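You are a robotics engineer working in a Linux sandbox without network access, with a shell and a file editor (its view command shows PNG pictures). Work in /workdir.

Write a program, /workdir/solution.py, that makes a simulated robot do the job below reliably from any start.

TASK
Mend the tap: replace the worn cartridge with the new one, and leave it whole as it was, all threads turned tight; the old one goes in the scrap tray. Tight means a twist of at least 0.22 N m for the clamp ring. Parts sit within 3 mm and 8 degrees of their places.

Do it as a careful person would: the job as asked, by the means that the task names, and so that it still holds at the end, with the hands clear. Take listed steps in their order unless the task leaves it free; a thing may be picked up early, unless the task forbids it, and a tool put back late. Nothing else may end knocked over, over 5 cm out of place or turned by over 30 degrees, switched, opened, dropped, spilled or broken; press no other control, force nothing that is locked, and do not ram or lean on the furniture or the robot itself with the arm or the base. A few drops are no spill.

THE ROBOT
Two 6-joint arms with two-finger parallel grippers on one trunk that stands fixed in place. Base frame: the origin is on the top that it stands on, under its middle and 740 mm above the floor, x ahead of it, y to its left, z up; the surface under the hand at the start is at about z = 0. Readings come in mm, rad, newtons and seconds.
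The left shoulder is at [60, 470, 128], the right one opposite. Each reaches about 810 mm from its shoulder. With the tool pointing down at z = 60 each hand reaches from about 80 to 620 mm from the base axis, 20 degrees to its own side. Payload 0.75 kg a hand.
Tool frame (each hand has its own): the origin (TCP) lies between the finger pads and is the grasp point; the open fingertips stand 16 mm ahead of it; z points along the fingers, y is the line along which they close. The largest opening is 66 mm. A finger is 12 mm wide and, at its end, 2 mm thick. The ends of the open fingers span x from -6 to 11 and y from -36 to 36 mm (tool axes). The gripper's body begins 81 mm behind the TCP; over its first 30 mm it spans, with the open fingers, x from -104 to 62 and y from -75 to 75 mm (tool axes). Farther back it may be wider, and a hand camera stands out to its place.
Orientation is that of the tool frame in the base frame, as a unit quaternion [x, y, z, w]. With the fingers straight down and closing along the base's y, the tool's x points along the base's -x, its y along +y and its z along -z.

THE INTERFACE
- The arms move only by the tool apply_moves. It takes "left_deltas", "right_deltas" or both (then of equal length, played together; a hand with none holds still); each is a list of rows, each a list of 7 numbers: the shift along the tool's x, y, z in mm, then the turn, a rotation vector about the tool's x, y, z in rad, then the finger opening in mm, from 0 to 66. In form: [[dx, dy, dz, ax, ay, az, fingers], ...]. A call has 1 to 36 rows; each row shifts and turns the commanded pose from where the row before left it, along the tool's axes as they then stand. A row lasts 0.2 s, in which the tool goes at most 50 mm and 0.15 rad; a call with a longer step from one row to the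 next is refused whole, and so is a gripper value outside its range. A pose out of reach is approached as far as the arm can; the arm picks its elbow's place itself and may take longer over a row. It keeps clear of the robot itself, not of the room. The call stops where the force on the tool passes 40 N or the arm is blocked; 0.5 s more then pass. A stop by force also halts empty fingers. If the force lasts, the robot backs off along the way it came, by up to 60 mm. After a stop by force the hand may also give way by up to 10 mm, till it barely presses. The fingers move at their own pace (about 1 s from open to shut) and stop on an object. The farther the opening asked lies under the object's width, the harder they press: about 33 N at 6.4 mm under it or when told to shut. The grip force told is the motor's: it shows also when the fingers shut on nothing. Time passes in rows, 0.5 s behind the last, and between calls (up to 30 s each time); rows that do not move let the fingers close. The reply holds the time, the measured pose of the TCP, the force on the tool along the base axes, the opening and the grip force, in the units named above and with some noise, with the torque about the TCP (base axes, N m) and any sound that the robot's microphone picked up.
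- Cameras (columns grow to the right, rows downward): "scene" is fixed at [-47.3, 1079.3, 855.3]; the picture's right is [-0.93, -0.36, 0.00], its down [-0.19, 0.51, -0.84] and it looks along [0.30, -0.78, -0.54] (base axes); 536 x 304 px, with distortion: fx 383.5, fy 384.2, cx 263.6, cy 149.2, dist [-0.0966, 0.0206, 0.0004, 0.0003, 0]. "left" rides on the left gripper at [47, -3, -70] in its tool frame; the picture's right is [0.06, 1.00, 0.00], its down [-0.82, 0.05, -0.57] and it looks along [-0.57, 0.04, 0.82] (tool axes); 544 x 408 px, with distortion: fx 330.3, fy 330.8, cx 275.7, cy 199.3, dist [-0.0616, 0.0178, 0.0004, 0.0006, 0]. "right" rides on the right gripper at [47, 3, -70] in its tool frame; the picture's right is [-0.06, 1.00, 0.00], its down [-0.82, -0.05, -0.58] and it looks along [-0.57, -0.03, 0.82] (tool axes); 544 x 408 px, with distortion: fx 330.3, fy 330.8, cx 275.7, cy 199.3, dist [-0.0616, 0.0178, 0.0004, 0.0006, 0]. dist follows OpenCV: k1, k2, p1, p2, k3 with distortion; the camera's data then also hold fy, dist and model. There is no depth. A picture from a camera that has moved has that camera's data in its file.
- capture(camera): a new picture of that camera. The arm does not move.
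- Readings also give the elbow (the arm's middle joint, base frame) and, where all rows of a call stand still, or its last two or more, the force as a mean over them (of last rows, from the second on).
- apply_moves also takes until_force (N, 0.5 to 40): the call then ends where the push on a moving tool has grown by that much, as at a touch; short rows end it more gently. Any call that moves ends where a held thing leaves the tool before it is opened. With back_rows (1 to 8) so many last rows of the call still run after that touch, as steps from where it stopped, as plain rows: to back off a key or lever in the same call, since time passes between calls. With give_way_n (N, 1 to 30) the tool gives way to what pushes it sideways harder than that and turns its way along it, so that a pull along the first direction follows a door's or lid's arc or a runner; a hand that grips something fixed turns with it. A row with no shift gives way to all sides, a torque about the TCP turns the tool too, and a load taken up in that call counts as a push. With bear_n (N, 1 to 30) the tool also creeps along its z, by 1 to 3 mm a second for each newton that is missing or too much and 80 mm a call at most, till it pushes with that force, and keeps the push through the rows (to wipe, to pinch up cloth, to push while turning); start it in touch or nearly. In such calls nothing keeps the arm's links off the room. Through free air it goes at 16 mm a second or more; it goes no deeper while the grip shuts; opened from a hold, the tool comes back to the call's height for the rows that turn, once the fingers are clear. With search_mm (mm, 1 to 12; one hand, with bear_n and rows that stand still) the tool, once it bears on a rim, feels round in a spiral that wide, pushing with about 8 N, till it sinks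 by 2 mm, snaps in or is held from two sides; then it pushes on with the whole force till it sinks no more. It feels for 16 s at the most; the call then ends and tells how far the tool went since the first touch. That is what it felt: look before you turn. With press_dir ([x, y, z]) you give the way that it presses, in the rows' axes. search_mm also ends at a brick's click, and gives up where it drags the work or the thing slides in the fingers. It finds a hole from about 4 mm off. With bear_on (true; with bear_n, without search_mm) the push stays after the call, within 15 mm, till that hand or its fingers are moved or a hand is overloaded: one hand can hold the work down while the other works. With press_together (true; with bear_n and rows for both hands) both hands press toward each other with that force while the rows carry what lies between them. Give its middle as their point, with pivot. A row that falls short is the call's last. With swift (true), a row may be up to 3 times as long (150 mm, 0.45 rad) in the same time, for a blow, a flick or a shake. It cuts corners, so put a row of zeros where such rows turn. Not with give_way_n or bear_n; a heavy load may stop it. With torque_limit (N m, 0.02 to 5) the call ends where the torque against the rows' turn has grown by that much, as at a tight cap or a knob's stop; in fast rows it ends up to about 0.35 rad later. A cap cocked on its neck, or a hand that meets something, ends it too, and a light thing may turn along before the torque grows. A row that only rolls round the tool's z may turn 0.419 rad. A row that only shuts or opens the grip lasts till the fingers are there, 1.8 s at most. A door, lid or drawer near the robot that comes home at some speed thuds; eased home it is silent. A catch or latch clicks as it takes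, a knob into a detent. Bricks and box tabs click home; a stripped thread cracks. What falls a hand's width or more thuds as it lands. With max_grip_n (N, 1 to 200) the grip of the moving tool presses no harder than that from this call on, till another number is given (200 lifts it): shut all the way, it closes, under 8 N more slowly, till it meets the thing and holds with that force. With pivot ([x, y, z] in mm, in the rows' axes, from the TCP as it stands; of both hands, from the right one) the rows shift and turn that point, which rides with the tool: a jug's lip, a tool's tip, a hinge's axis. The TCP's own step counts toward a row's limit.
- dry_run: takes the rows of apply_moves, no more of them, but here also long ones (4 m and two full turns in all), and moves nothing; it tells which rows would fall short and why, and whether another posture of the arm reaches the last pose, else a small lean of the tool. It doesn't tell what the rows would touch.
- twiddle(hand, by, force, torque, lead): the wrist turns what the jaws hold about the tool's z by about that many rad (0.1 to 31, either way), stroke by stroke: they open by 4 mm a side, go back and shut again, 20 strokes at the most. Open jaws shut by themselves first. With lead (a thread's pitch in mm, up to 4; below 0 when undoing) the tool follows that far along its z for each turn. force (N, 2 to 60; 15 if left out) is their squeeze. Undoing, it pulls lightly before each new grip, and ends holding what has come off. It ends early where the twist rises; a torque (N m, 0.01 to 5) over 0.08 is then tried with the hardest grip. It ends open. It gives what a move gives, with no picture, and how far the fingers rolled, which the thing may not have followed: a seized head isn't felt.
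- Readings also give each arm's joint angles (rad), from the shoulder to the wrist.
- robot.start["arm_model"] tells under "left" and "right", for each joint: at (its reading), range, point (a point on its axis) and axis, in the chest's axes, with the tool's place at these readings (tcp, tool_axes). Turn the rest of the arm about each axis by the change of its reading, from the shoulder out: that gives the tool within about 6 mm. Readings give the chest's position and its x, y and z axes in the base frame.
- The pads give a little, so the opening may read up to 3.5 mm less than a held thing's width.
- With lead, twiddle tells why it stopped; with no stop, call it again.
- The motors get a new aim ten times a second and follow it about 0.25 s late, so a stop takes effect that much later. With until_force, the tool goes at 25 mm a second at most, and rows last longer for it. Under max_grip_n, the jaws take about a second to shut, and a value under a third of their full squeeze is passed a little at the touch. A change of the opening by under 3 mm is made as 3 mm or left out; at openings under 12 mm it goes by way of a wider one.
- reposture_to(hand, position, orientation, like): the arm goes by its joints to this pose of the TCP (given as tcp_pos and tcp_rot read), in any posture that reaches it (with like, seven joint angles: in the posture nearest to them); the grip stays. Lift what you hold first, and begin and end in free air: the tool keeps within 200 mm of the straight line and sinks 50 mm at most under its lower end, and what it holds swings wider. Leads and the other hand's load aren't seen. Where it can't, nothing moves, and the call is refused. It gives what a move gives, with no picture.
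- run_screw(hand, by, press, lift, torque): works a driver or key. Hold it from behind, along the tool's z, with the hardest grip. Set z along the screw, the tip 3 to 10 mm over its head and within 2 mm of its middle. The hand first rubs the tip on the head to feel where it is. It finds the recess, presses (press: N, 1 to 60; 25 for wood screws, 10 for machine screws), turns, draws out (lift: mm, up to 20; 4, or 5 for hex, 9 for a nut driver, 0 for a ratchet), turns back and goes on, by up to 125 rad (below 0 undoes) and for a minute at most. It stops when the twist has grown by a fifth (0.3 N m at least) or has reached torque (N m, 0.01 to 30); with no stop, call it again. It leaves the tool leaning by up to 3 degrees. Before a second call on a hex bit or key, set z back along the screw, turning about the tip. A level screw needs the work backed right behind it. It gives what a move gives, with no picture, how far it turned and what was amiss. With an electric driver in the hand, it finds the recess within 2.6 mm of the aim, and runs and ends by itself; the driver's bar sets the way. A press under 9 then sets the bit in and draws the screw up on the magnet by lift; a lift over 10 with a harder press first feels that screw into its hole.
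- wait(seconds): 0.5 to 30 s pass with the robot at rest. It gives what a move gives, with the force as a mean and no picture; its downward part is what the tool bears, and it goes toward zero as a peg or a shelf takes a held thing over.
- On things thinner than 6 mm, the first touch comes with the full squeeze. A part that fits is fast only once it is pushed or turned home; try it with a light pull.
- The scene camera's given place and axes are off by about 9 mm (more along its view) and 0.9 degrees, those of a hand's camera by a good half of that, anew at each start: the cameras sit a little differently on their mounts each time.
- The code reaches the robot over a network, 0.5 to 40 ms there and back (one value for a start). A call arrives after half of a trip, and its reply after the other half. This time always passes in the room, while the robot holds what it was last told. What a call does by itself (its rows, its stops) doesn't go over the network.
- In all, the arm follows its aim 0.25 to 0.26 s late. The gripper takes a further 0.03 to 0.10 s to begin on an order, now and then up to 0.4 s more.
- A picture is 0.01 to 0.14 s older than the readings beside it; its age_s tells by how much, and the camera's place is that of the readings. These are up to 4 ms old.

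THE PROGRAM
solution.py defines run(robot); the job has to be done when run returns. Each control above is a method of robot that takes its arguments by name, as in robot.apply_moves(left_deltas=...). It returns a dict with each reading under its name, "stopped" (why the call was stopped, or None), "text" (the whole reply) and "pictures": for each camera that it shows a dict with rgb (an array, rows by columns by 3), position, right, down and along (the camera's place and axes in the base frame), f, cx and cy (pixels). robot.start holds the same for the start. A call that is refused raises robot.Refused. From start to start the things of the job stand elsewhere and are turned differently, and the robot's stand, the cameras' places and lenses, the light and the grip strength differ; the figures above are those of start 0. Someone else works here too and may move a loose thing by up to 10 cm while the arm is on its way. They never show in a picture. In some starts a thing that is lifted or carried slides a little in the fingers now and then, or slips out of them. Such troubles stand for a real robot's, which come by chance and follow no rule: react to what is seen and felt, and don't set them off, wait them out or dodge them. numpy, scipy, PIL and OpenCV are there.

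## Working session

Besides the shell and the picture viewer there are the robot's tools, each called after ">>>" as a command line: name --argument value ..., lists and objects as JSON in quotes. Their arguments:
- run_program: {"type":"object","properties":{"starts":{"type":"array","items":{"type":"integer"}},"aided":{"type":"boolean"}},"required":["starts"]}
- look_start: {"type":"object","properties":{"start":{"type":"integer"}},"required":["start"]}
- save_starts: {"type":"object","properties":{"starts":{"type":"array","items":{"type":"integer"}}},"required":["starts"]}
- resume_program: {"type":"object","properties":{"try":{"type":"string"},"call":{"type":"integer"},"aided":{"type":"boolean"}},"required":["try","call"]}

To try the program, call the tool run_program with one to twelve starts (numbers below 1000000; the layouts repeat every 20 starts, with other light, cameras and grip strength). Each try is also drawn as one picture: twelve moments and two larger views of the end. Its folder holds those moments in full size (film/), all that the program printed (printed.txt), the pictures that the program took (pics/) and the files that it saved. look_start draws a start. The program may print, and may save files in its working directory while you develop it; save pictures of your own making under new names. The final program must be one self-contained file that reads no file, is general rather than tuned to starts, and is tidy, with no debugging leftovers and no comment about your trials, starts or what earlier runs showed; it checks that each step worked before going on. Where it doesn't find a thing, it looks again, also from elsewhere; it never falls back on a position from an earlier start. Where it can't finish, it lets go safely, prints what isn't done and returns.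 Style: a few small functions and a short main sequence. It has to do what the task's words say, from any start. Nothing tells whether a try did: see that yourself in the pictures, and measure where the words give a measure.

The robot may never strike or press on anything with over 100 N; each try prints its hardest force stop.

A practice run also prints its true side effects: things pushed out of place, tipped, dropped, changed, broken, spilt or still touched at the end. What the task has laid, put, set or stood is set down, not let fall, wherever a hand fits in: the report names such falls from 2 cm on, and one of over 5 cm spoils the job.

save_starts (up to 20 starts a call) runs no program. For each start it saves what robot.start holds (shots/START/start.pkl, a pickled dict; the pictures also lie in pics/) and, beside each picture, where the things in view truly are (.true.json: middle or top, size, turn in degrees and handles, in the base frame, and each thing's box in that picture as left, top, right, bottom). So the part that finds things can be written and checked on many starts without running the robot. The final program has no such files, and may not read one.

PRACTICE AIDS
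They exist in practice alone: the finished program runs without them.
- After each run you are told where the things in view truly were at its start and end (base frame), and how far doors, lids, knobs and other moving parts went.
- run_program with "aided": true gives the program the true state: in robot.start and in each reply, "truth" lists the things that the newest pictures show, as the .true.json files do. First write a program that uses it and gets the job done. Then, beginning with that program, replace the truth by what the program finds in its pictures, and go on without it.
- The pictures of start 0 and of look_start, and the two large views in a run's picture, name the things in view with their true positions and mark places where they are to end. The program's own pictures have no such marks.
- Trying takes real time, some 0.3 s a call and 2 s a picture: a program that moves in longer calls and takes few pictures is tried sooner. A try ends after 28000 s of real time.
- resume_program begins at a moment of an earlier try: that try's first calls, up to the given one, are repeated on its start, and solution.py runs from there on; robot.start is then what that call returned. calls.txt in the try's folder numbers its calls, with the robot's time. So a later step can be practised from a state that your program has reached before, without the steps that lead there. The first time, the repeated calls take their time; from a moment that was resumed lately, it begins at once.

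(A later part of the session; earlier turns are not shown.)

```bash
cd /workdir && ls && wc -l src/*.py solution.py && cat f.sh b.sh && cat src/g_work.py
```

```text
b.sh
d.sh
dev
f.sh
pics
runs
s.sh
shots
solution.py
src
start0
tmp
   127 src/a_geom.py
   105 src/b_view.py
   120 src/c_calib.py
   184 src/d_parts.py
   226 src/e_arm.py
   232 src/f_bench.py
   543 src/g_work.py
  1509 solution.py
  3046 total
#!/bin/bash
cd /workdir
cat src/[a-y]_*.py | grep -v '#DEV' > solution.py
python3 -c "import ast;ast.parse(open('solution.py').read())"
#!/bin/bash
# b.sh exp.py [state.pkl]
cd /workdir
{ cat src/[a-y]_*.py dev/devutil.py; [ -n "$2" ] && echo "BLOB='$(base64 -w0 $2)'"; cat $1 dev/rec.py; } > solution.py
python3 -c "import ast;ast.parse(open('solution.py').read())"
# ------------------------------------------------------------------ seeing

def locate(view, part, reach, rise=3., spin=.15, tilt=0., least=SEEN):
    """Looks for the part near where it was; tells whether it is there."""
    even = part.shape.round and not lies(part.pose)
    spread = (reach, reach, rise, tilt, tilt, 0 if even else spin)
    pose, score = fit_shape(view, part.looks(part.pose), part.pose, spread)
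    report(view.arm, part, 'locate', pose, score)  #DEV
    if score > least:
        part.pose = pose
    return score > least


def astray(view, part, pose):
    """How much it counts against a loose part's pose that other things than table or tray show around it."""
    body = np.zeros_like(view.red)
    view.blot(body, carry(pose, part.shape.hull))
    around = cv2.dilate(np.uint8(np.isnan(body)), np.ones((15, 15))) > np.isnan(body)
    ground = (bare_table(view) + view.colour("red"))[around & (view.rgb.max(-1) > 45)] > 0
    return .5 * max(.8 - ground.sum() / (ground.size + 1), 0)


def search(view, part, place, reach):
    """Looks for a loose part around a place, however it stands or lies; tells whether it is there."""
    guesses = [part.resting(place * (1, 1, 0), turn(UP * yaw) @ turn((0, tilt, 0)) @ turn(UP * roll))
               for tilt, roll in np.radians(part.rests) for yaw in np.arange(4) * np.pi / 2]
    fits = [fit_shape(view, part.looks(guess), guess, (reach, reach, 0, 0, 0, .9)) for guess in guesses]
    fits = [(pose, score - astray(view, part, pose)) for pose, score in fits]
    pose, score = max(fits, key=lambda fit: fit[1] - .08 * lies(fit[0]))  # much passes for a lying part
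    print('   search', np.array([f[1] for f in fits])); report(view.arm, part, 'search %d' % np.degrees(tilt_of(pose)), pose, score)  #DEV
    if score > part.found:
        part.pose = pose
    return score > part.found


def check_load(arm):
    """Looks how the load sits between the fingers, which may hide it in a slanting grip; gives the view."""
    part, view = arm.load, arm.look()
    part.pose = arm.pose @ arm.held
    spread = np.array([6, 1, 8, .01, .25, 0 if part.shape.round else .12])
    for scale in (1, 2.5):
        pose, score = fit_shape(view, part.looks(part.pose), part.pose, scale * spread, arm.pose[:3, :3])
        report(arm, part, 'held', pose, score)  #DEV
        if score > (.8 * SEEN if arm.holds_squarely() else SURE):
            part.pose, arm.held = pose, inverse(arm.pose) @ pose
            return view
    if arm.holds_squarely():
        raise Failed(f"the {part.name} is not properly in the fingers")
    return view


def ground_is(view, part, place, colour):
    """Whether what shows of the ground around a place has that colour."""
    ground = view.colour(colour)
    view.blot(ground, carry(part.pose, part.shape.hull))
    cells = np.vstack([circle(radius, place) for radius in np.arange(part.shape.radius + 10, 0, -4)])
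    seen = sample(ground, view.project(cells[~view.behind_fingers(cells)]))
    print('   ground', colour, (seen < .5).sum(), np.isfinite(seen).sum())  #DEV
    return (seen < .5).sum() < .15 * np.isfinite(seen).sum() + 5


def look_down(bench, arm, place, offset, yaw=None):
    """Looks down at a place from an offset: forward, to the shoulder's side and up."""
    heading = turn(UP * (arm.bearing(place) + 1.2 * arm.sign if yaw is None else yaw))
    eye = place * (1, 1, 0) + heading @ np.multiply(offset, (1, arm.sign, 1))
    goal = arm.in_reach(aim_camera(arm, eye, eye + heading @ (.4, 0, -1)))
    travel(bench, arm, raised(goal, np.clip(bench.headroom(arm, [goal])[0] + 15, 0, 100)))
    return arm.look()


def look_closer(bench, arm, part):
    """Looks at a part again; along its axis if it lies, which tells its top from its foot."""
    for _ in range(3):
        axis = part.pose[:3, 2]
        x, y, _ = -axis * np.sign(axis @ arm.inward(part.place))
        view = look_down(bench, arm, part.middle, (-100, 0, 160), np.arctan2(y, x) if lies(part.pose) else None)
        if not search(view, part, part.middle, 35):
            break
        if abs(axis @ part.pose[:3, 2]) > .9:
            return True
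    return False


def find(bench, arm, part):
    """Finds a loose part, looking at further places until it shows."""
    arm.opening = 66.
    for place in bench.outward(arm, part.middle):
        view = look_down(bench, arm, place, (-30, 0, 270))
        bench.note(view)
        if tilt_of(part.pose) < .01 and locate(view, part, 10, 0, .8, least=SURE):
            return
        if search(view, part, place, 120) and look_closer(bench, arm, part):
            return
    part.pose = frame(arm.from_base((250, -200 * arm.sign, 0)))  # where the other arm takes up the search
    raise Failed(f"the {arm.side} hand does not find the {part.name}")


def bulge(view, pose):
    """By how many mm the blue body sticks out where a cartridge at this pose has its key."""
    ray, blue = grid(4, 1.5, .25, 29.) - (18, 0, 0), view.colour("blue")
    radii = [8 * sample(blue, view.project(carry(pose @ upright(0, angle), ray))).mean()
             for angle in (-.45, 0, .45)]
    return radii @ np.array([-.5, 1, -.5])


def find_key(bench, arm, part):
    """Turns the cartridge's pose to the side on which its key shows from straight above."""
    for height in (200, 180, 230):
        view = look_down(bench, arm, part.place, (0, 0, height))
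        if not locate(view, part, 10, spin=.8):
            raise Failed(f"the {part.name} is no longer where it was")
        options = [part.pose @ upright(0, k * np.pi / 2) for k in range(4)]
        bulges = [bulge(view, option) for option in options]
        print('   key', np.array(bulges))  #DEV
        part.pose = options[np.argmax(bulges)]
        if np.diff(np.sort(bulges))[-1] > .9:
            return
    raise Failed("the cartridge's key does not show")


def find_tray(bench, arm):
    """Finds the scrap tray, looking past the load if there is one; gives the view."""
    arm.opening, offset = (0., (-15, 165, 380)) if arm.load else (66., (-30, 0, 330))
    for shift in ((0, 0), (0, 0), (-70, 0), (70, 0), (0, 50), (0, -80), (-20, 0)):
        view = look_down(bench, arm, bench.tray, np.add(offset, (*shift, 0)))
        print('   tray', spot_tray(bench, view), bench.tray, tp(arm.robot, 'tray'))  #DEV
        if spot_tray(bench, view):
            bench.note(view)
            return view
    raise Failed("the scrap tray is nowhere to be seen")


def in_tray(bench, arm):
    """Looks whether the worn cartridge is in the scrap tray."""
    return any(width > 15 and np.linalg.norm(middle - bench.tray) < 45
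               for middle, _, width in patches(find_tray(bench, arm), "wood", 30))


# ---------------------------------------------------------------- handling

def awkwardness(bench, arm, hands, part):
    """For each pose of the hand, how much it lacks in room, in reach and in the wrist's travel."""
    short = [np.linalg.norm(arm.in_reach(hand) - hand) for hand in hands]
    wound = [abs(arm.unwound(hand) - arm.bearing(hand[:3, 3])) > 2.8 for hand in hands]
    straight = [max(.45 - arm.bend(hand), 0) for hand in hands]
    return np.dot((1, 10, 500, 400), [np.maximum(bench.headroom(arm, hands, part), 0), short, wound, straight])


def choose_grip(bench, arm, part):
    """The hand's pose on a loose part that has room, for the left hand also at the tap.
    On a tumbled part the hand leans toward the part's top."""
    height, turns, least = part.grip, part.turns, 0
    if part is bench.lever and not stands(part.pose):  # one finger goes under the handle, about which it rolls
        height, turns, least = 14, (80, 90, 100, -80, -90, -100), 1.42
    leans = max(tilt_of(part.pose) - LEAN, least) + np.array([0, .3, .6, .9])
    options = [(yaw, lean) for yaw in np.radians(turns) for lean in (*leans, *-leans)]
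    grips = [grasp(height, yaw, lean) for yaw, lean in options]
    hands = np.array([part.pose @ grip for grip in grips])
    costs = np.abs(options) @ (1, 80) + 300 * abs(hands[:, 2, 1]) + awkwardness(bench, arm, hands, part)
    costs += [35 * (lean < -.5) for _, lean in options]  # the camera would see only its flank
    if arm is bench.left and not leans[0]:
        costs += [500 * (abs(arm.unwound(grip) - arm.bearing(np.zeros(3))) > 2.85) for grip in grips]
    print('   grip', np.array(options[costs.argmin()]), '%.1f' % costs.min())  #DEV
    return grips[costs.argmin()]


def make_room(bench, arm, part, hand):
    """Moves a standing part away if it leaves the hand no room at a tumbled one."""
    lack = bench.headroom(arm, [hand], part)[0]
    for other in bench.parts:
        print('   room', other.name, lack, bench.headroom(arm, [hand], part, other))  #DEV
        movable = stands(other.pose) and not other.on_tap()
        if movable and lack > max(bench.headroom(arm, [hand], part, other)[0], 0):
            to_table(bench, other)
            raise Failed(f"the {other.name} stood too close to the {part.name}")


def close_on(arm, part):
    arm.fingers(0)
    if not arm.holds(part):
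        raise Failed(f"the fingers do not close on the {part.name}")
    arm.load, arm.held = part, inverse(arm.pose) @ part.pose
    arm.held[1, 3] = 0
    check_load(arm)


def pick_up(bench, arm, part):
    """Grips a loose part, looking again at each stage of the way down."""
    if part is bench.new and stands(part.pose):
        find_key(bench, arm, part)
    arm.fingers(part.width + 26)
    grip = choose_grip(bench, arm, part)
    if not stands(part.pose):
        make_room(bench, arm, part, part.pose @ grip)
    travel(bench, arm, raised(part.pose @ grip @ frame((0, 0, -25)), 20))
    for _ in range(5):
        if not locate(arm.look(), part, 8):
            raise Failed(f"the {part.name} is no longer where it was")
        miss = gap(arm.pose, part.pose @ grip)
        if np.hypot(*miss[:2]) < 1.8 and abs(miss[2]) < 2.5:
            close_on(arm, part)
            arm.shift(UP * 50, 12)
            return
        arm.settle(part.pose @ grip, 1.2, 2)
    raise Failed(f"the hand does not get to the {part.name}")


def lower(arm, depth, push, step=3.):
    """Sinks by up to depth until the hand bears with that push, and eases off; tells whether it did."""
    top, free, asked = arm.place[2], arm.force[2], 0
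    while top - arm.place[2] < depth and asked < depth + 2 * push:
        asked += step
        if not arm.shift(-UP * step, step / 2):
            return True
        st(arm, '   lower')  #DEV
        if arm.force[2] - free > push or "snap" in str(arm.reply.get("heard")):
            return arm.shift(UP * max(asked - top + arm.place[2], 0), 6)
    return False


def let_go(arm):
    """Opens the fingers and draws them up clear of what they held."""
    arm.load = None
    arm.fingers(arm.width + 24)
    arm.shift(UP * 50, 12)


def landing(bench, arm, place):
    """The pose in which to let go of the load at a place: as upright as the hand can hold it."""
    lean = np.arctan2(arm.held[0, 2], -arm.held[2, 2])
    tilt = turn(arm.held[1, :3] * (np.clip(lean, -LEAN, LEAN) - lean))
    poses = [arm.load.resting(place, turn(UP * yaw) @ tilt) for yaw in np.radians(range(0, 360, 30))]
    hands = [pose @ inverse(arm.held) for pose in poses]
    spins = np.array([abs(arm.unwound(hand) - arm.unwound(arm.pose)) for hand in hands])
    return poses[np.argmin(awkwardness(bench, arm, hands, arm.load) + 3 * spins)]


def set_down(bench, arm, place, colour):
    """Stands the load at a place if the ground there has that colour; tells whether it did."""
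    part, goal = arm.load, landing(bench, arm, place)
    for height in (70, 25):
        travel(bench, arm, raised(goal, height) @ inverse(arm.held))
        if not ground_is(check_load(arm), part, place, colour):
            return False
    arm.settle(raised(goal, 8) @ inverse(arm.held), 4, 3, 3)
    landed = lower(arm, 20, 4)
    check_load(arm)
    if not landed or np.linalg.norm(gap(part.pose, goal)[:3] / (15, 15, 7)) > 1:
        return False
    let_go(arm)
    part.pose = frame((*part.place[:2], goal[2, 3]), goal[:3, :3])
    return True


def onto_table(bench, arm, arms):
    """Stands the load on a free spot that the given arms reach."""
    for _ in range(4):
        spot = bench.free_spot(arm.load, arms, (-30, 130, 0) if arms == (bench.left,) else (-60, -120, 0))
        if set_down(bench, arm, spot, "table"):
            return
        bench.bare &= bench.distance(spot) > 15
    raise Failed(f"the {arm.load.name} finds no place on the table")


def into_tray(bench, arm):
    """Stands the load in the scrap tray; tells whether this arm can."""
    for _ in range(4):
        if bench.arm_for(bench.tray, arm) is not arm:
            return False
        find_tray(bench, arm)
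        spot = bench.tray + UP * 4 + arm.inward(bench.tray) * np.clip(arm.distance(bench.tray) - REACH, 0, 18)
        if bench.arm_for(bench.tray, arm) is arm and set_down(bench, arm, spot, "red"):
            return True
    raise Failed(f"the {arm.load.name} does not go into the tray")


# ------------------------------------------------------------ work on the tap

def grip_on_tap(bench, arm, part):
    """Grips a part where it sits on the tap."""
    arm.fingers(part.width + 26)
    arm.roll_to(0)
    arm.settle(grasp(part.place[2] + part.grip), 1.2, 2)
    if locate(arm.look(), part, 3, 4, tilt=.03) and part is bench.shroud:
        arm.centre_on(part)
    close_on(arm, part)


def twist(arm):
    return -arm.torque @ arm.reading[:3, 2]


def ring_stroke(arm, ring, way, **options):
    """Grips the ring anew and turns it by one sweep of the wrist; way is 1 to undo, -1 to do up."""
    yaw = arm.bearing(np.zeros(3)) - way * SWEEP / 2
    arm.fingers(60)
    arm.roll_to(yaw)
    arm.go(hand_down(UP * (ring.seat + 2 + ring.grip), yaw) @ frame((-1, 0, 0)), 2)
    arm.fingers(0)
    st(arm, '   stroke')  #DEV
    if not arm.holds(ring):
        raise Failed("the fingers do not close on the ring")
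    return arm.play([[0, 0, -.06 * way, 0, 0, -way * SWEEP / 30, 0]] * 30, **options)


def unscrew(bench, arm, ring):
    """Undoes the ring until a light pull lifts it."""
    undone = ring.place[2] > ring.seat + .75 * ring.proud
    for strokes in (0, 2, 4, 2) if undone else (5, 1, 2, 2):
        for _ in range(strokes):
            if not ring_stroke(arm, ring, 1):
                raise Failed("the ring jams")
        ring.pose = frame(UP * (ring.seat + ring.proud))
        grip_on_tap(bench, arm, ring)
        height = arm.place[2]
        for _ in range(6):
            arm.shift(UP * 6, 3)
            st(arm, '   pull')  #DEV
            if arm.place[2] > height + 6:
                return
            if arm.force[2] < -16:
                break
        arm.load = None
    raise Failed("the ring does not come undone")


def take_off(bench, arm, part):
    """Lifts a part off the tap."""
    arm.fingers(part.width + 26)
    part.pose = frame(UP * part.seat)
    for x, z, yaw in ((2.5, 55, 0), (-15, 70, -.7), (10, 45, .5)):
        travel(bench, arm, hand_down((x, 0, part.seat + part.grip + z), yaw))
        if locate(arm.look(), part, 4, 8, tilt=.05):
            break
    else:
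        part.pose = frame()
        raise Failed(f"the {part.name} does not show on the tap")
    if part is bench.ring:
        unscrew(bench, arm, part)
    else:
        grip_on_tap(bench, arm, part)
    for _ in range(3):
        arm.shift(UP * (part.clear + 4 - (arm.pose @ arm.held)[2, 3]), 6)
        st(arm, '   lift')  #DEV
        check_load(arm)
        if part.place[2] > part.clear - 8:
            return
    raise Failed(f"the {part.name} does not come off")


def ease_on(arm, offset):
    """Feels the load down onto the tap with a light push; tells whether it got all the way."""
    part = arm.load
    rest = part.seat + part.proud
    check_load(arm)
    arm.settle(frame(offset + UP * (part.entry + 7)) @ inverse(arm.held))
    free, stalls = arm.force[2], 0
    while stalls < 3:
        height = arm.place[2]
        ahead = min((arm.pose @ arm.held)[2, 3] - rest + 6, 12)
        if not arm.wobble_down(np.clip(ahead - (arm.force[2] - free), 0, 12), 2 + stalls, twist=.04):
            break
        st(arm, '   wobble')  #DEV
        check_load(arm)
        if part.place[2] < rest + 2.5:
            return True
        stalls += height - arm.place[2] < 2
    return False


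def tighten(arm, ring):
    """Does the ring up until it stops, and then on to a measured twist."""
    drag, arm.load = [], None
    for _ in range(8):
        if ring_stroke(arm, ring, -1, torque_limit=.3):
            drag.append(twist(arm))
            continue
        for _ in range(10):
            arm.play([[0, 0, 0, 0, 0, .02, 0]] + arm.still(2))
            st(arm, '   tight %.2f %s' % (twist(arm), np.array(drag)))  #DEV
            if twist(arm) > np.median(drag or [.1]) + TIGHT:
                return let_go(arm)
    raise Failed("the ring does not come tight")


def press_home(arm, part):
    """Pushes a part onto its seat: with the fingertips on its top, or else in the grip."""
    if part.press:
        let_go(arm)
        arm.fingers(part.press)
        arm.settle(grasp(part.seat + part.shape.height + 26), 1.2, 4)
    if not lower(arm, 16, 28 if part.proud else 14, 4):
        raise Failed(f"the hand does not get to bear on the {part.name}")
    if arm.load:
        let_go(arm)
    else:
        arm.shift(UP * 30, 12)
    if part.proud and "snap" not in arm.sounds:
        raise Failed(f"the {part.name} has not snapped home")


def put_on(bench, arm):
    """Fits the load on the tap, makes it fast and checks that it sits."""
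    part, arm.sounds = arm.load, ""
    travel(bench, arm, frame(UP * (part.clear + 5)) @ inverse(arm.held))
    for offset in np.array([(0, 0, 0), (-1.2, 1.2, 0), (1.2, 1.2, 0), (-1.2, -1.2, 0), (1.2, -1.2, 0)]):
        if ease_on(arm, offset):
            break
        arm.shift(UP * (part.entry + 25 - part.place[2]), 8)
    else:
        arm.shift(UP * (part.clear - part.entry - 15), 8)
        raise Failed(f"the {part.name} does not go on")
    part.pose = frame(UP * part.seat)
    (tighten if part is bench.ring else press_home)(arm, part)
    arm.fingers(66)
    arm.roll_to(0)
    arm.settle(grasp(part.seat + part.grip + 12), 2, 4, 2)
    if not (locate(arm.look(), part, 2, 8, .2, .1) and abs(part.place[2] - part.seat) < 3
            and np.linalg.norm(turn_of(part.pose)) < .12):
        raise Failed(f"the {part.name} does not sit right")


# ----------------------------------------------------------------- the job

def fetch(bench, part, wanted):
    """Takes up a part squarely, with the wanted arm if it is in its reach; gives the arm that has it."""
    if part.on_tap():
        make_way(bench, bench.right)
        take_off(bench, bench.left, part)
        return bench.left
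    for _ in range(5):
        arm = bench.arm_for(part.place, wanted)
        make_way(bench, bench.other(arm))
        find(bench, arm, part)
        if bench.arm_for(part.place, arm) is arm or arm.distance(part.place) < REACH + 10:
            pick_up(bench, arm, part)
            if arm.holds_squarely():
                return arm
            onto_table(bench, arm, (arm,))
    raise Failed(f"the {part.name} does not come to stand within reach")


def to_table(bench, part):
    """Sets a part aside. Like each step, it tells whether the part has arrived."""
    arm = fetch(bench, part, bench.left)
    onto_table(bench, arm, (arm,))
    return True


def to_tray(bench, part):
    """Stands a part in the scrap tray, or on the way there, where the other arm reaches it."""
    arm = bench.arm_for(bench.tray, bench.left)
    if np.linalg.norm(part.place - bench.tray) > 45:
        arm = fetch(bench, part, arm)
        if not into_tray(bench, arm):
            onto_table(bench, arm, bench.arms)
            return False
    make_way(bench, bench.other(arm))
    if in_tray(bench, arm):
        return True
    find(bench, arm, part)
    return False


def to_tap(bench, part):
    """Fits a part on the tap, or stands it on the way there, where the left arm reaches it."""
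    arm = fetch(bench, part, bench.left)
    if arm is bench.left:
        put_on(bench, arm)
    else:
        onto_table(bench, arm, bench.arms)
    return arm is bench.left


def free_hand(bench, arm):
    """Frees a hand of the work; what it still holds off the tap goes down on the table."""
    part, arm.load = arm.load, None
    arm.unlock()
    if part:
        arm.fingers(0)
        part.pose = arm.pose @ arm.held
        if arm.holds(part) and not (part.on_tap() and part.place[2] < part.entry - 4):
            arm.load = part
            onto_table(bench, arm, (arm,))
    if part or arm.place[2] < 220:
        let_go(arm)


def put_down_blindly(bench, arm):
    """Lowers a load that has found no place until it rests, and lets go."""
    if arm.load:
        lower(arm, arm.place[2], 14, 5)
        let_go(arm)


def bring(bench, step, part):
    """Repeats a step until the part is where it belongs."""
    for _ in range(9):
        print('BRING', part.name, step.__name__)  #DEV
        try:
            for arm in bench.arms:
                free_hand(bench, arm)
            if step(bench, part):
                return
        except Failed as trouble:
            print(f"Trying again: {trouble}.")
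            TROUBLES.append(trouble)  #DEV
            if len(TROUBLES) > 9: raise  #DEV
    raise Failed(f"the {part.name} could not be brought to its place")


def withdraw(bench, arm):
    """Leaves a hand empty and clear of the work."""
    for move in (free_hand, put_down_blindly, make_way):
        try:
            move(bench, arm)
        except Failed as trouble:
            print(f"While clearing the {arm.side} hand: {trouble}.")


def run(robot):
    bench = Bench(robot)
    steps = [(to_table, bench.lever, "take off the lever"),
             (to_table, bench.shroud, "take off the shroud"),
             (to_table, bench.ring, "unscrew the clamp ring"),
             (to_tray, bench.worn, "put the worn cartridge in the scrap tray"),
             (to_tap, bench.new, "seat the new cartridge"),
             (to_tap, bench.ring, "screw the clamp ring tight"),
             (to_tap, bench.shroud, "refit the shroud"),
             (to_tap, bench.lever, "refit the lever"),
             (to_tray, bench.worn, "check the scrap tray")]
    try:
        restore(bench, steps)  #DEV
        survey(bench)
        while steps:
            keep(bench, steps)  #DEV
            bring(bench, *steps[0][:2])
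            steps.pop(0)
        print("The tap is mended.")
    except Failed as trouble:
        print(f"Stopped, as {trouble}. Not done:", "; ".join(text for _, _, text in steps))
    for arm in bench.arms:
        withdraw(bench, arm)
```

```bash
cd /workdir && cat src/f_bench.py
```

```text
# ------------------------------------------------------------------- table

def bare_table(view):
    """Where the picture shows the bare table, and not just its image in the tap's chrome."""
    table = view.colour("table")
    view.blot(table, np.vstack([circle(34, UP * z) for z in (0, 180)]))
    view.blot(table, np.vstack([circle(18, (x, 0, z)) for x in (0, -110) for z in (50, 95)]))
    return table


class Bench:
    """The arms, the parts, and what is known of the table around the tap."""

    CELLS = grid(500, 500, 5.)

    def __init__(self, robot):
        self.left, self.right = self.arms = Arm(robot, "left"), Arm(robot, "right")
        self.lever = lever()
        self.shroud = Part("shroud", cup(25.15, 46, 11.2, "chrome"), seat=92, entry=132, grip=35, width=48,
                           proud=2, press=34)
        self.ring = Part("ring", cup(22.05, 34, 10.4, "brass"), seat=98, entry=127, grip=26, width=43, proud=4)
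        self.worn, self.new = cartridge("worn cartridge", "wood"), cartridge("new cartridge", "blue")
        self.parts = [self.lever, self.shroud, self.ring, self.worn, self.new]
        self.bare = np.zeros(self.CELLS.shape[:2], bool)
        self.tray, self.tray_cells = None, self.bare.copy()

    def shown_as(self, view, image, height=0.):
        seen = np.nan_to_num(sample(image, view.project(self.CELLS + UP * height))) > .5
        return cv2.medianBlur(seen.astype(np.uint8), 5) > 0

    def note(self, view):
        self.bare |= self.shown_as(view, bare_table(view)) & ~view.behind_fingers(self.CELLS)

    def other(self, arm):
        return self.right if arm is self.left else self.left

    def arm_for(self, place, wanted):
        """The wanted arm if it reaches the place, else the nearer one."""
        return wanted if wanted.distance(place) < REACH else min(self.arms, key=lambda arm: arm.distance(place))

    def distance(self, place):
        return np.linalg.norm((self.CELLS - place)[..., :2], axis=-1)

    def heights(self, *without):
        """How high things stand at each cell; unknown things count as steep ridges."""
        plate = (abs(self.CELLS) <= PLATE).all(-1)
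        known = self.bare | plate | self.tray_cells
        unknown = cv2.morphologyEx(np.uint8(~known), cv2.MORPH_CLOSE, np.ones((5, 5)))
        hills = np.minimum(10 * cv2.distanceTransform(unknown, cv2.DIST_L2, 3), 270)
        heights = unknown * cv2.dilate(hills, np.ones((1, 31))) + 25 * self.tray_cells + PLATE[2] * plate
        mast = self.left.from_base((0, 0, 0))
        columns = [((0, 0, 110), 27), (mast + UP * 70, 55), (mast + UP * 270, 25)]
        columns += [((x, 0, 92), 14) for x in range(-110, 0, 10)]
        columns += [(part.place + UP * part.shape.height, part.shape.radius)
                    for part in self.parts if part not in without]
        if self.lever not in without:
            columns += [(carry(self.lever.pose, (x, 0, 37)), 12) for x in range(-75, -20, 10)]
        for place, radius in columns:
            heights = np.maximum(heights, place[2] * (self.distance(place) < radius))
        return heights.astype(np.float32)

    def headroom(self, arm, poses, *without):
        """How far each pose would have to rise for the hand and its load to clear everything."""
        half = arm.width / 2
        body = [grid(10, half + 5, 5., 16.), grid(20, half + 25, 10., -30.), grid(10, 20, 10., -60.) + (55, 0, 0)]
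        body += [grid(80, 75, 15., depth) - (20, 0, 0) for depth in (-81., -115., -150.)]
        points = np.vstack([piece.reshape(-1, 3) for piece in body])
        if arm.load:
            points = np.vstack([points, carry(arm.held, arm.load.shape.hull)])
        heights = cv2.dilate(self.heights(arm.load, *without), np.ones((3, 3)))
        places = np.array([carry(pose, points) for pose in poses])
        cells = np.clip(np.rint((places - self.CELLS[0, 0]) / 5).astype(int), 0, len(heights) - 1)
        return (heights[cells[..., 0], cells[..., 1]] - places[..., 2]).max(1)

    def workspace(self, arm):
        """The cells at which an arm can work with its fingers down."""
        reach, mast = self.distance(arm.shoulder), self.left.from_base((0, 0, 0))
        ahead = (self.distance(mast) > 110) & (self.CELLS[..., 0] > mast[0] + 70)
        return ahead & (reach > 200) & (reach < REACH - 10)

    def outward(self, arm, place):
        """Places that cover the open table in an arm's reach, from a first one outward."""
        far = unseen = self.distance(place)
        while np.isfinite(unseen.min()):
            yield place
            far[self.distance(place) < 105] = np.inf
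            low = cv2.dilate(self.heights(), np.ones((15, 15))) < 190
            unseen = np.where(self.workspace(arm) & low, far, np.inf)
            place = self.CELLS.reshape(-1, 3)[unseen.argmin()]

    def free_spot(self, part, arms, near):
        """A place on the bare table for a part, with room for the hand and in the arms' reach."""
        room, elbow_room = [5 * cv2.distanceTransform(np.uint8(self.heights(part) <= height), cv2.DIST_L2, 5)
                            for height in (0, part.grip + 70)]
        if part is self.lever:
            room = np.minimum(room, np.roll(room, 12, 0))
        reach = np.max([self.distance(arm.shoulder) for arm in arms], 0)
        score = (np.minimum(room, 70) + np.minimum(elbow_room, 100) - .05 * self.distance(near)
                 - .3 * np.maximum(reach - 490, 0))
        for other in self.parts:
            if other is not part and not stands(other.pose):  # the hand will have to lean there
                score -= 3 * np.maximum(170 - self.distance(other.middle), 0)
        score[~np.all([room >= part.shape.radius + 10, *map(self.workspace, arms)], 0)] = -np.inf
        if not np.isfinite(score.max()):
            raise Failed(f"there is no room for the {part.name}")
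        return self.CELLS.reshape(-1, 3)[score.argmax()]


def travel(bench, arm, goal):
    """Takes the hand to a pose, over whatever stands in the way."""
    start = arm.pose
    change = gap(start, goal)[:3]
    spin = arm.unwound(goal) - arm.unwound(start)
    rest = gap(nudged(start, np.r_[0, 0, 0, 0, 0, spin]), goal)
    shares = np.linspace(0, 1, 2 + int(max(np.linalg.norm(change) / 25, abs(spin) / .13)))
    way = [nudged(nudged(start, np.r_[0, 0, 0, 0, 0, spin * share]), rest * share) for share in shares]
    line = np.array([pose[2, 3] for pose in way])
    needed = line + np.maximum(bench.headroom(arm, way) + 14, 0)
    needed = np.minimum(np.maximum.accumulate(needed), np.maximum.accumulate(needed[::-1])[::-1])
    lifts = np.maximum(np.minimum(needed, 295) - line, 0)
    if lifts[0] > 4:
        arm.go(arm.in_reach(raised(start, lifts[0])), 6)
    way = [arm.in_reach(raised(pose, lift)) for pose, lift in zip(way[1:] + [goal], [*lifts[1:], 0])]
    if not arm.play(arm.rows(way, 15 if arm.load else 30)) or not arm.go(way[-1], 30):
        raise Failed(f"the {arm.side} arm did not get there: {arm.reply['stopped'] or 'it fell short'}")


def make_way(bench, arm):
    """Takes a hand up and off to its own side."""
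    rest = hand_down(arm.from_base((190, 260 * arm.sign, 270)))
    if np.linalg.norm(arm.place - rest[:3, 3]) > 40:
        travel(bench, arm, rest)


def find_mount(arm):
    """Finds where the camera truly sits on the hand."""
    for x, y, yaw in LOOKOUTS:
        view = look_from(arm, x, arm.sign * y, arm.sign * yaw)
        view.pose = arm.mount
        mount = fit_mount(view, arm.width)
        if mount is not None:
            print('mount', arm.side, show(gap(arm.mount, mount)))  #DEV
            arm.mount = mount
            return
    raise Failed(f"the {arm.side} hand's camera cannot make out its fingers")


def find_tap(arm):
    """Finds roughly where the tap stands; its spout has to face the robot, more or less."""
    for station in LOOKOUTS:
        score, plate = spot_plate(look_from(arm, *station), 450, np.radians(np.arange(-40, 41, 10)))
        print('find_tap', arm.side, score, plate[:3, 3], np.degrees(yaw_of(plate)))  #DEV
        if score > .3:
            arm.errors[:3] = *plate[:2, 3], yaw_of(plate)
            return
    raise Failed("the tap is nowhere to be seen")


def calibrate(arm, stations):
    """Measures the arm's errors by looking at the plate from the stations; gives the views."""
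    views = []
    for shift in ((0, 0, 0), (-15, 0, 30), (15, 0, 50)):
        for *place, yaw in stations:
            arm.go(arm.in_reach(hand_down(np.add(place, shift), np.radians(yaw))))
            views.append(sight_plate(arm, 0 if arm.sightings else 40))
        if len(arm.sightings) >= len(stations) / 2:
            return [view for view in views if view]
    raise Failed(f"the {arm.side} hand's camera cannot make out the tap's plate")


def look_from(arm, x, y, yaw):
    """Looks from high over a place given in the robot's own frame."""
    arm.go(hand_down(arm.from_base((x, y, 270)), np.radians(yaw)))
    return arm.look()


def patches(view, colour, height):
    """The patches of a colour, as if they lay at a height: middle, length and width of each."""
    mask = cv2.morphologyEx(view.colour(colour).astype(np.uint8), cv2.MORPH_OPEN, np.ones((3, 3)))
    for outline in cv2.findContours(mask, cv2.RETR_EXTERNAL, cv2.CHAIN_APPROX_NONE)[0]:
        middle, size, _ = cv2.minAreaRect(view.at_height(outline, height)[:, :2].astype(np.float32))
        yield np.array([*middle, 0]), max(size), min(size)


def spot_tray(bench, view):
    """Notes where the picture shows the scrap tray; tells whether it shows all of it."""
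    for middle, length, width in sorted(patches(view, "red", 22), key=lambda patch: -patch[2]):
        whole = abs(length - 123) < 18 and abs(width - 93) < 18
        if whole or bench.tray is not None and width > 25 and np.linalg.norm(middle - bench.tray) < 170:
            bench.tray = middle
            bench.tray_cells = bench.shown_as(view, view.colour("red"), 22) & (bench.distance(middle) < 85)
            return whole
    return False


def spot_cartridge(view, part):
    """Notes where the picture shows the new cartridge; tells whether it does."""
    for middle, length, width in patches(view, "blue", 25):
        if 22 < width < 45 and length < 80:
            pose, score = fit_shape(view, part.shape, frame(middle), (15, 15, 0, 0, 0, .8))
            print('blue', middle, length, width, score)  #DEV
            if score > SEEN:
                part.pose = pose
                return True
    return False


def survey(bench):
    """Calibrates both arms and finds the new cartridge, the tray and the free table."""
    left, right = bench.arms
    find_mount(right)
    find_mount(left)
    find_tap(left)
    views = calibrate(left, ((-70, 20, 260, 0), (-40, 0, 220, 0), (-50, 65, 215, 0), (-50, -50, 215, 0),
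                             (50, 70, 215, -180), (45, 75, 215, -90), (0, 130, 170, -90), (-70, 125, 170, 0)))
    views.append(look_from(left, 130, 230, 0))
    right.errors[:3] = left.errors[:3]
    views += calibrate(right, ((0, -140, 270, 90), (50, -120, 200, 180), (-20, -130, 140, 90),
                               (-70, -130, 200, 90), (-80, -130, 200, 0)))
    views += [look_from(left, 230, 340, -100), look_from(right, 170, -330, 130), look_from(right, 170, -330, 60),
              look_from(right, 100, -240, 0)]
    for view in views:
        bench.note(view)
    further = (look_from(arm, x, arm.sign * y, arm.sign * yaw) for x, y, yaw in LOOKOUTS for arm in bench.arms)
    tray = cartridge = False
    for view in chain(reversed(views), further):
        tray, cartridge = tray or spot_tray(bench, view), cartridge or spot_cartridge(view, bench.new)
        if tray and cartridge:
            return
    raise Failed(f"the {'new cartridge' if tray else 'scrap tray'} is nowhere to be seen")
```

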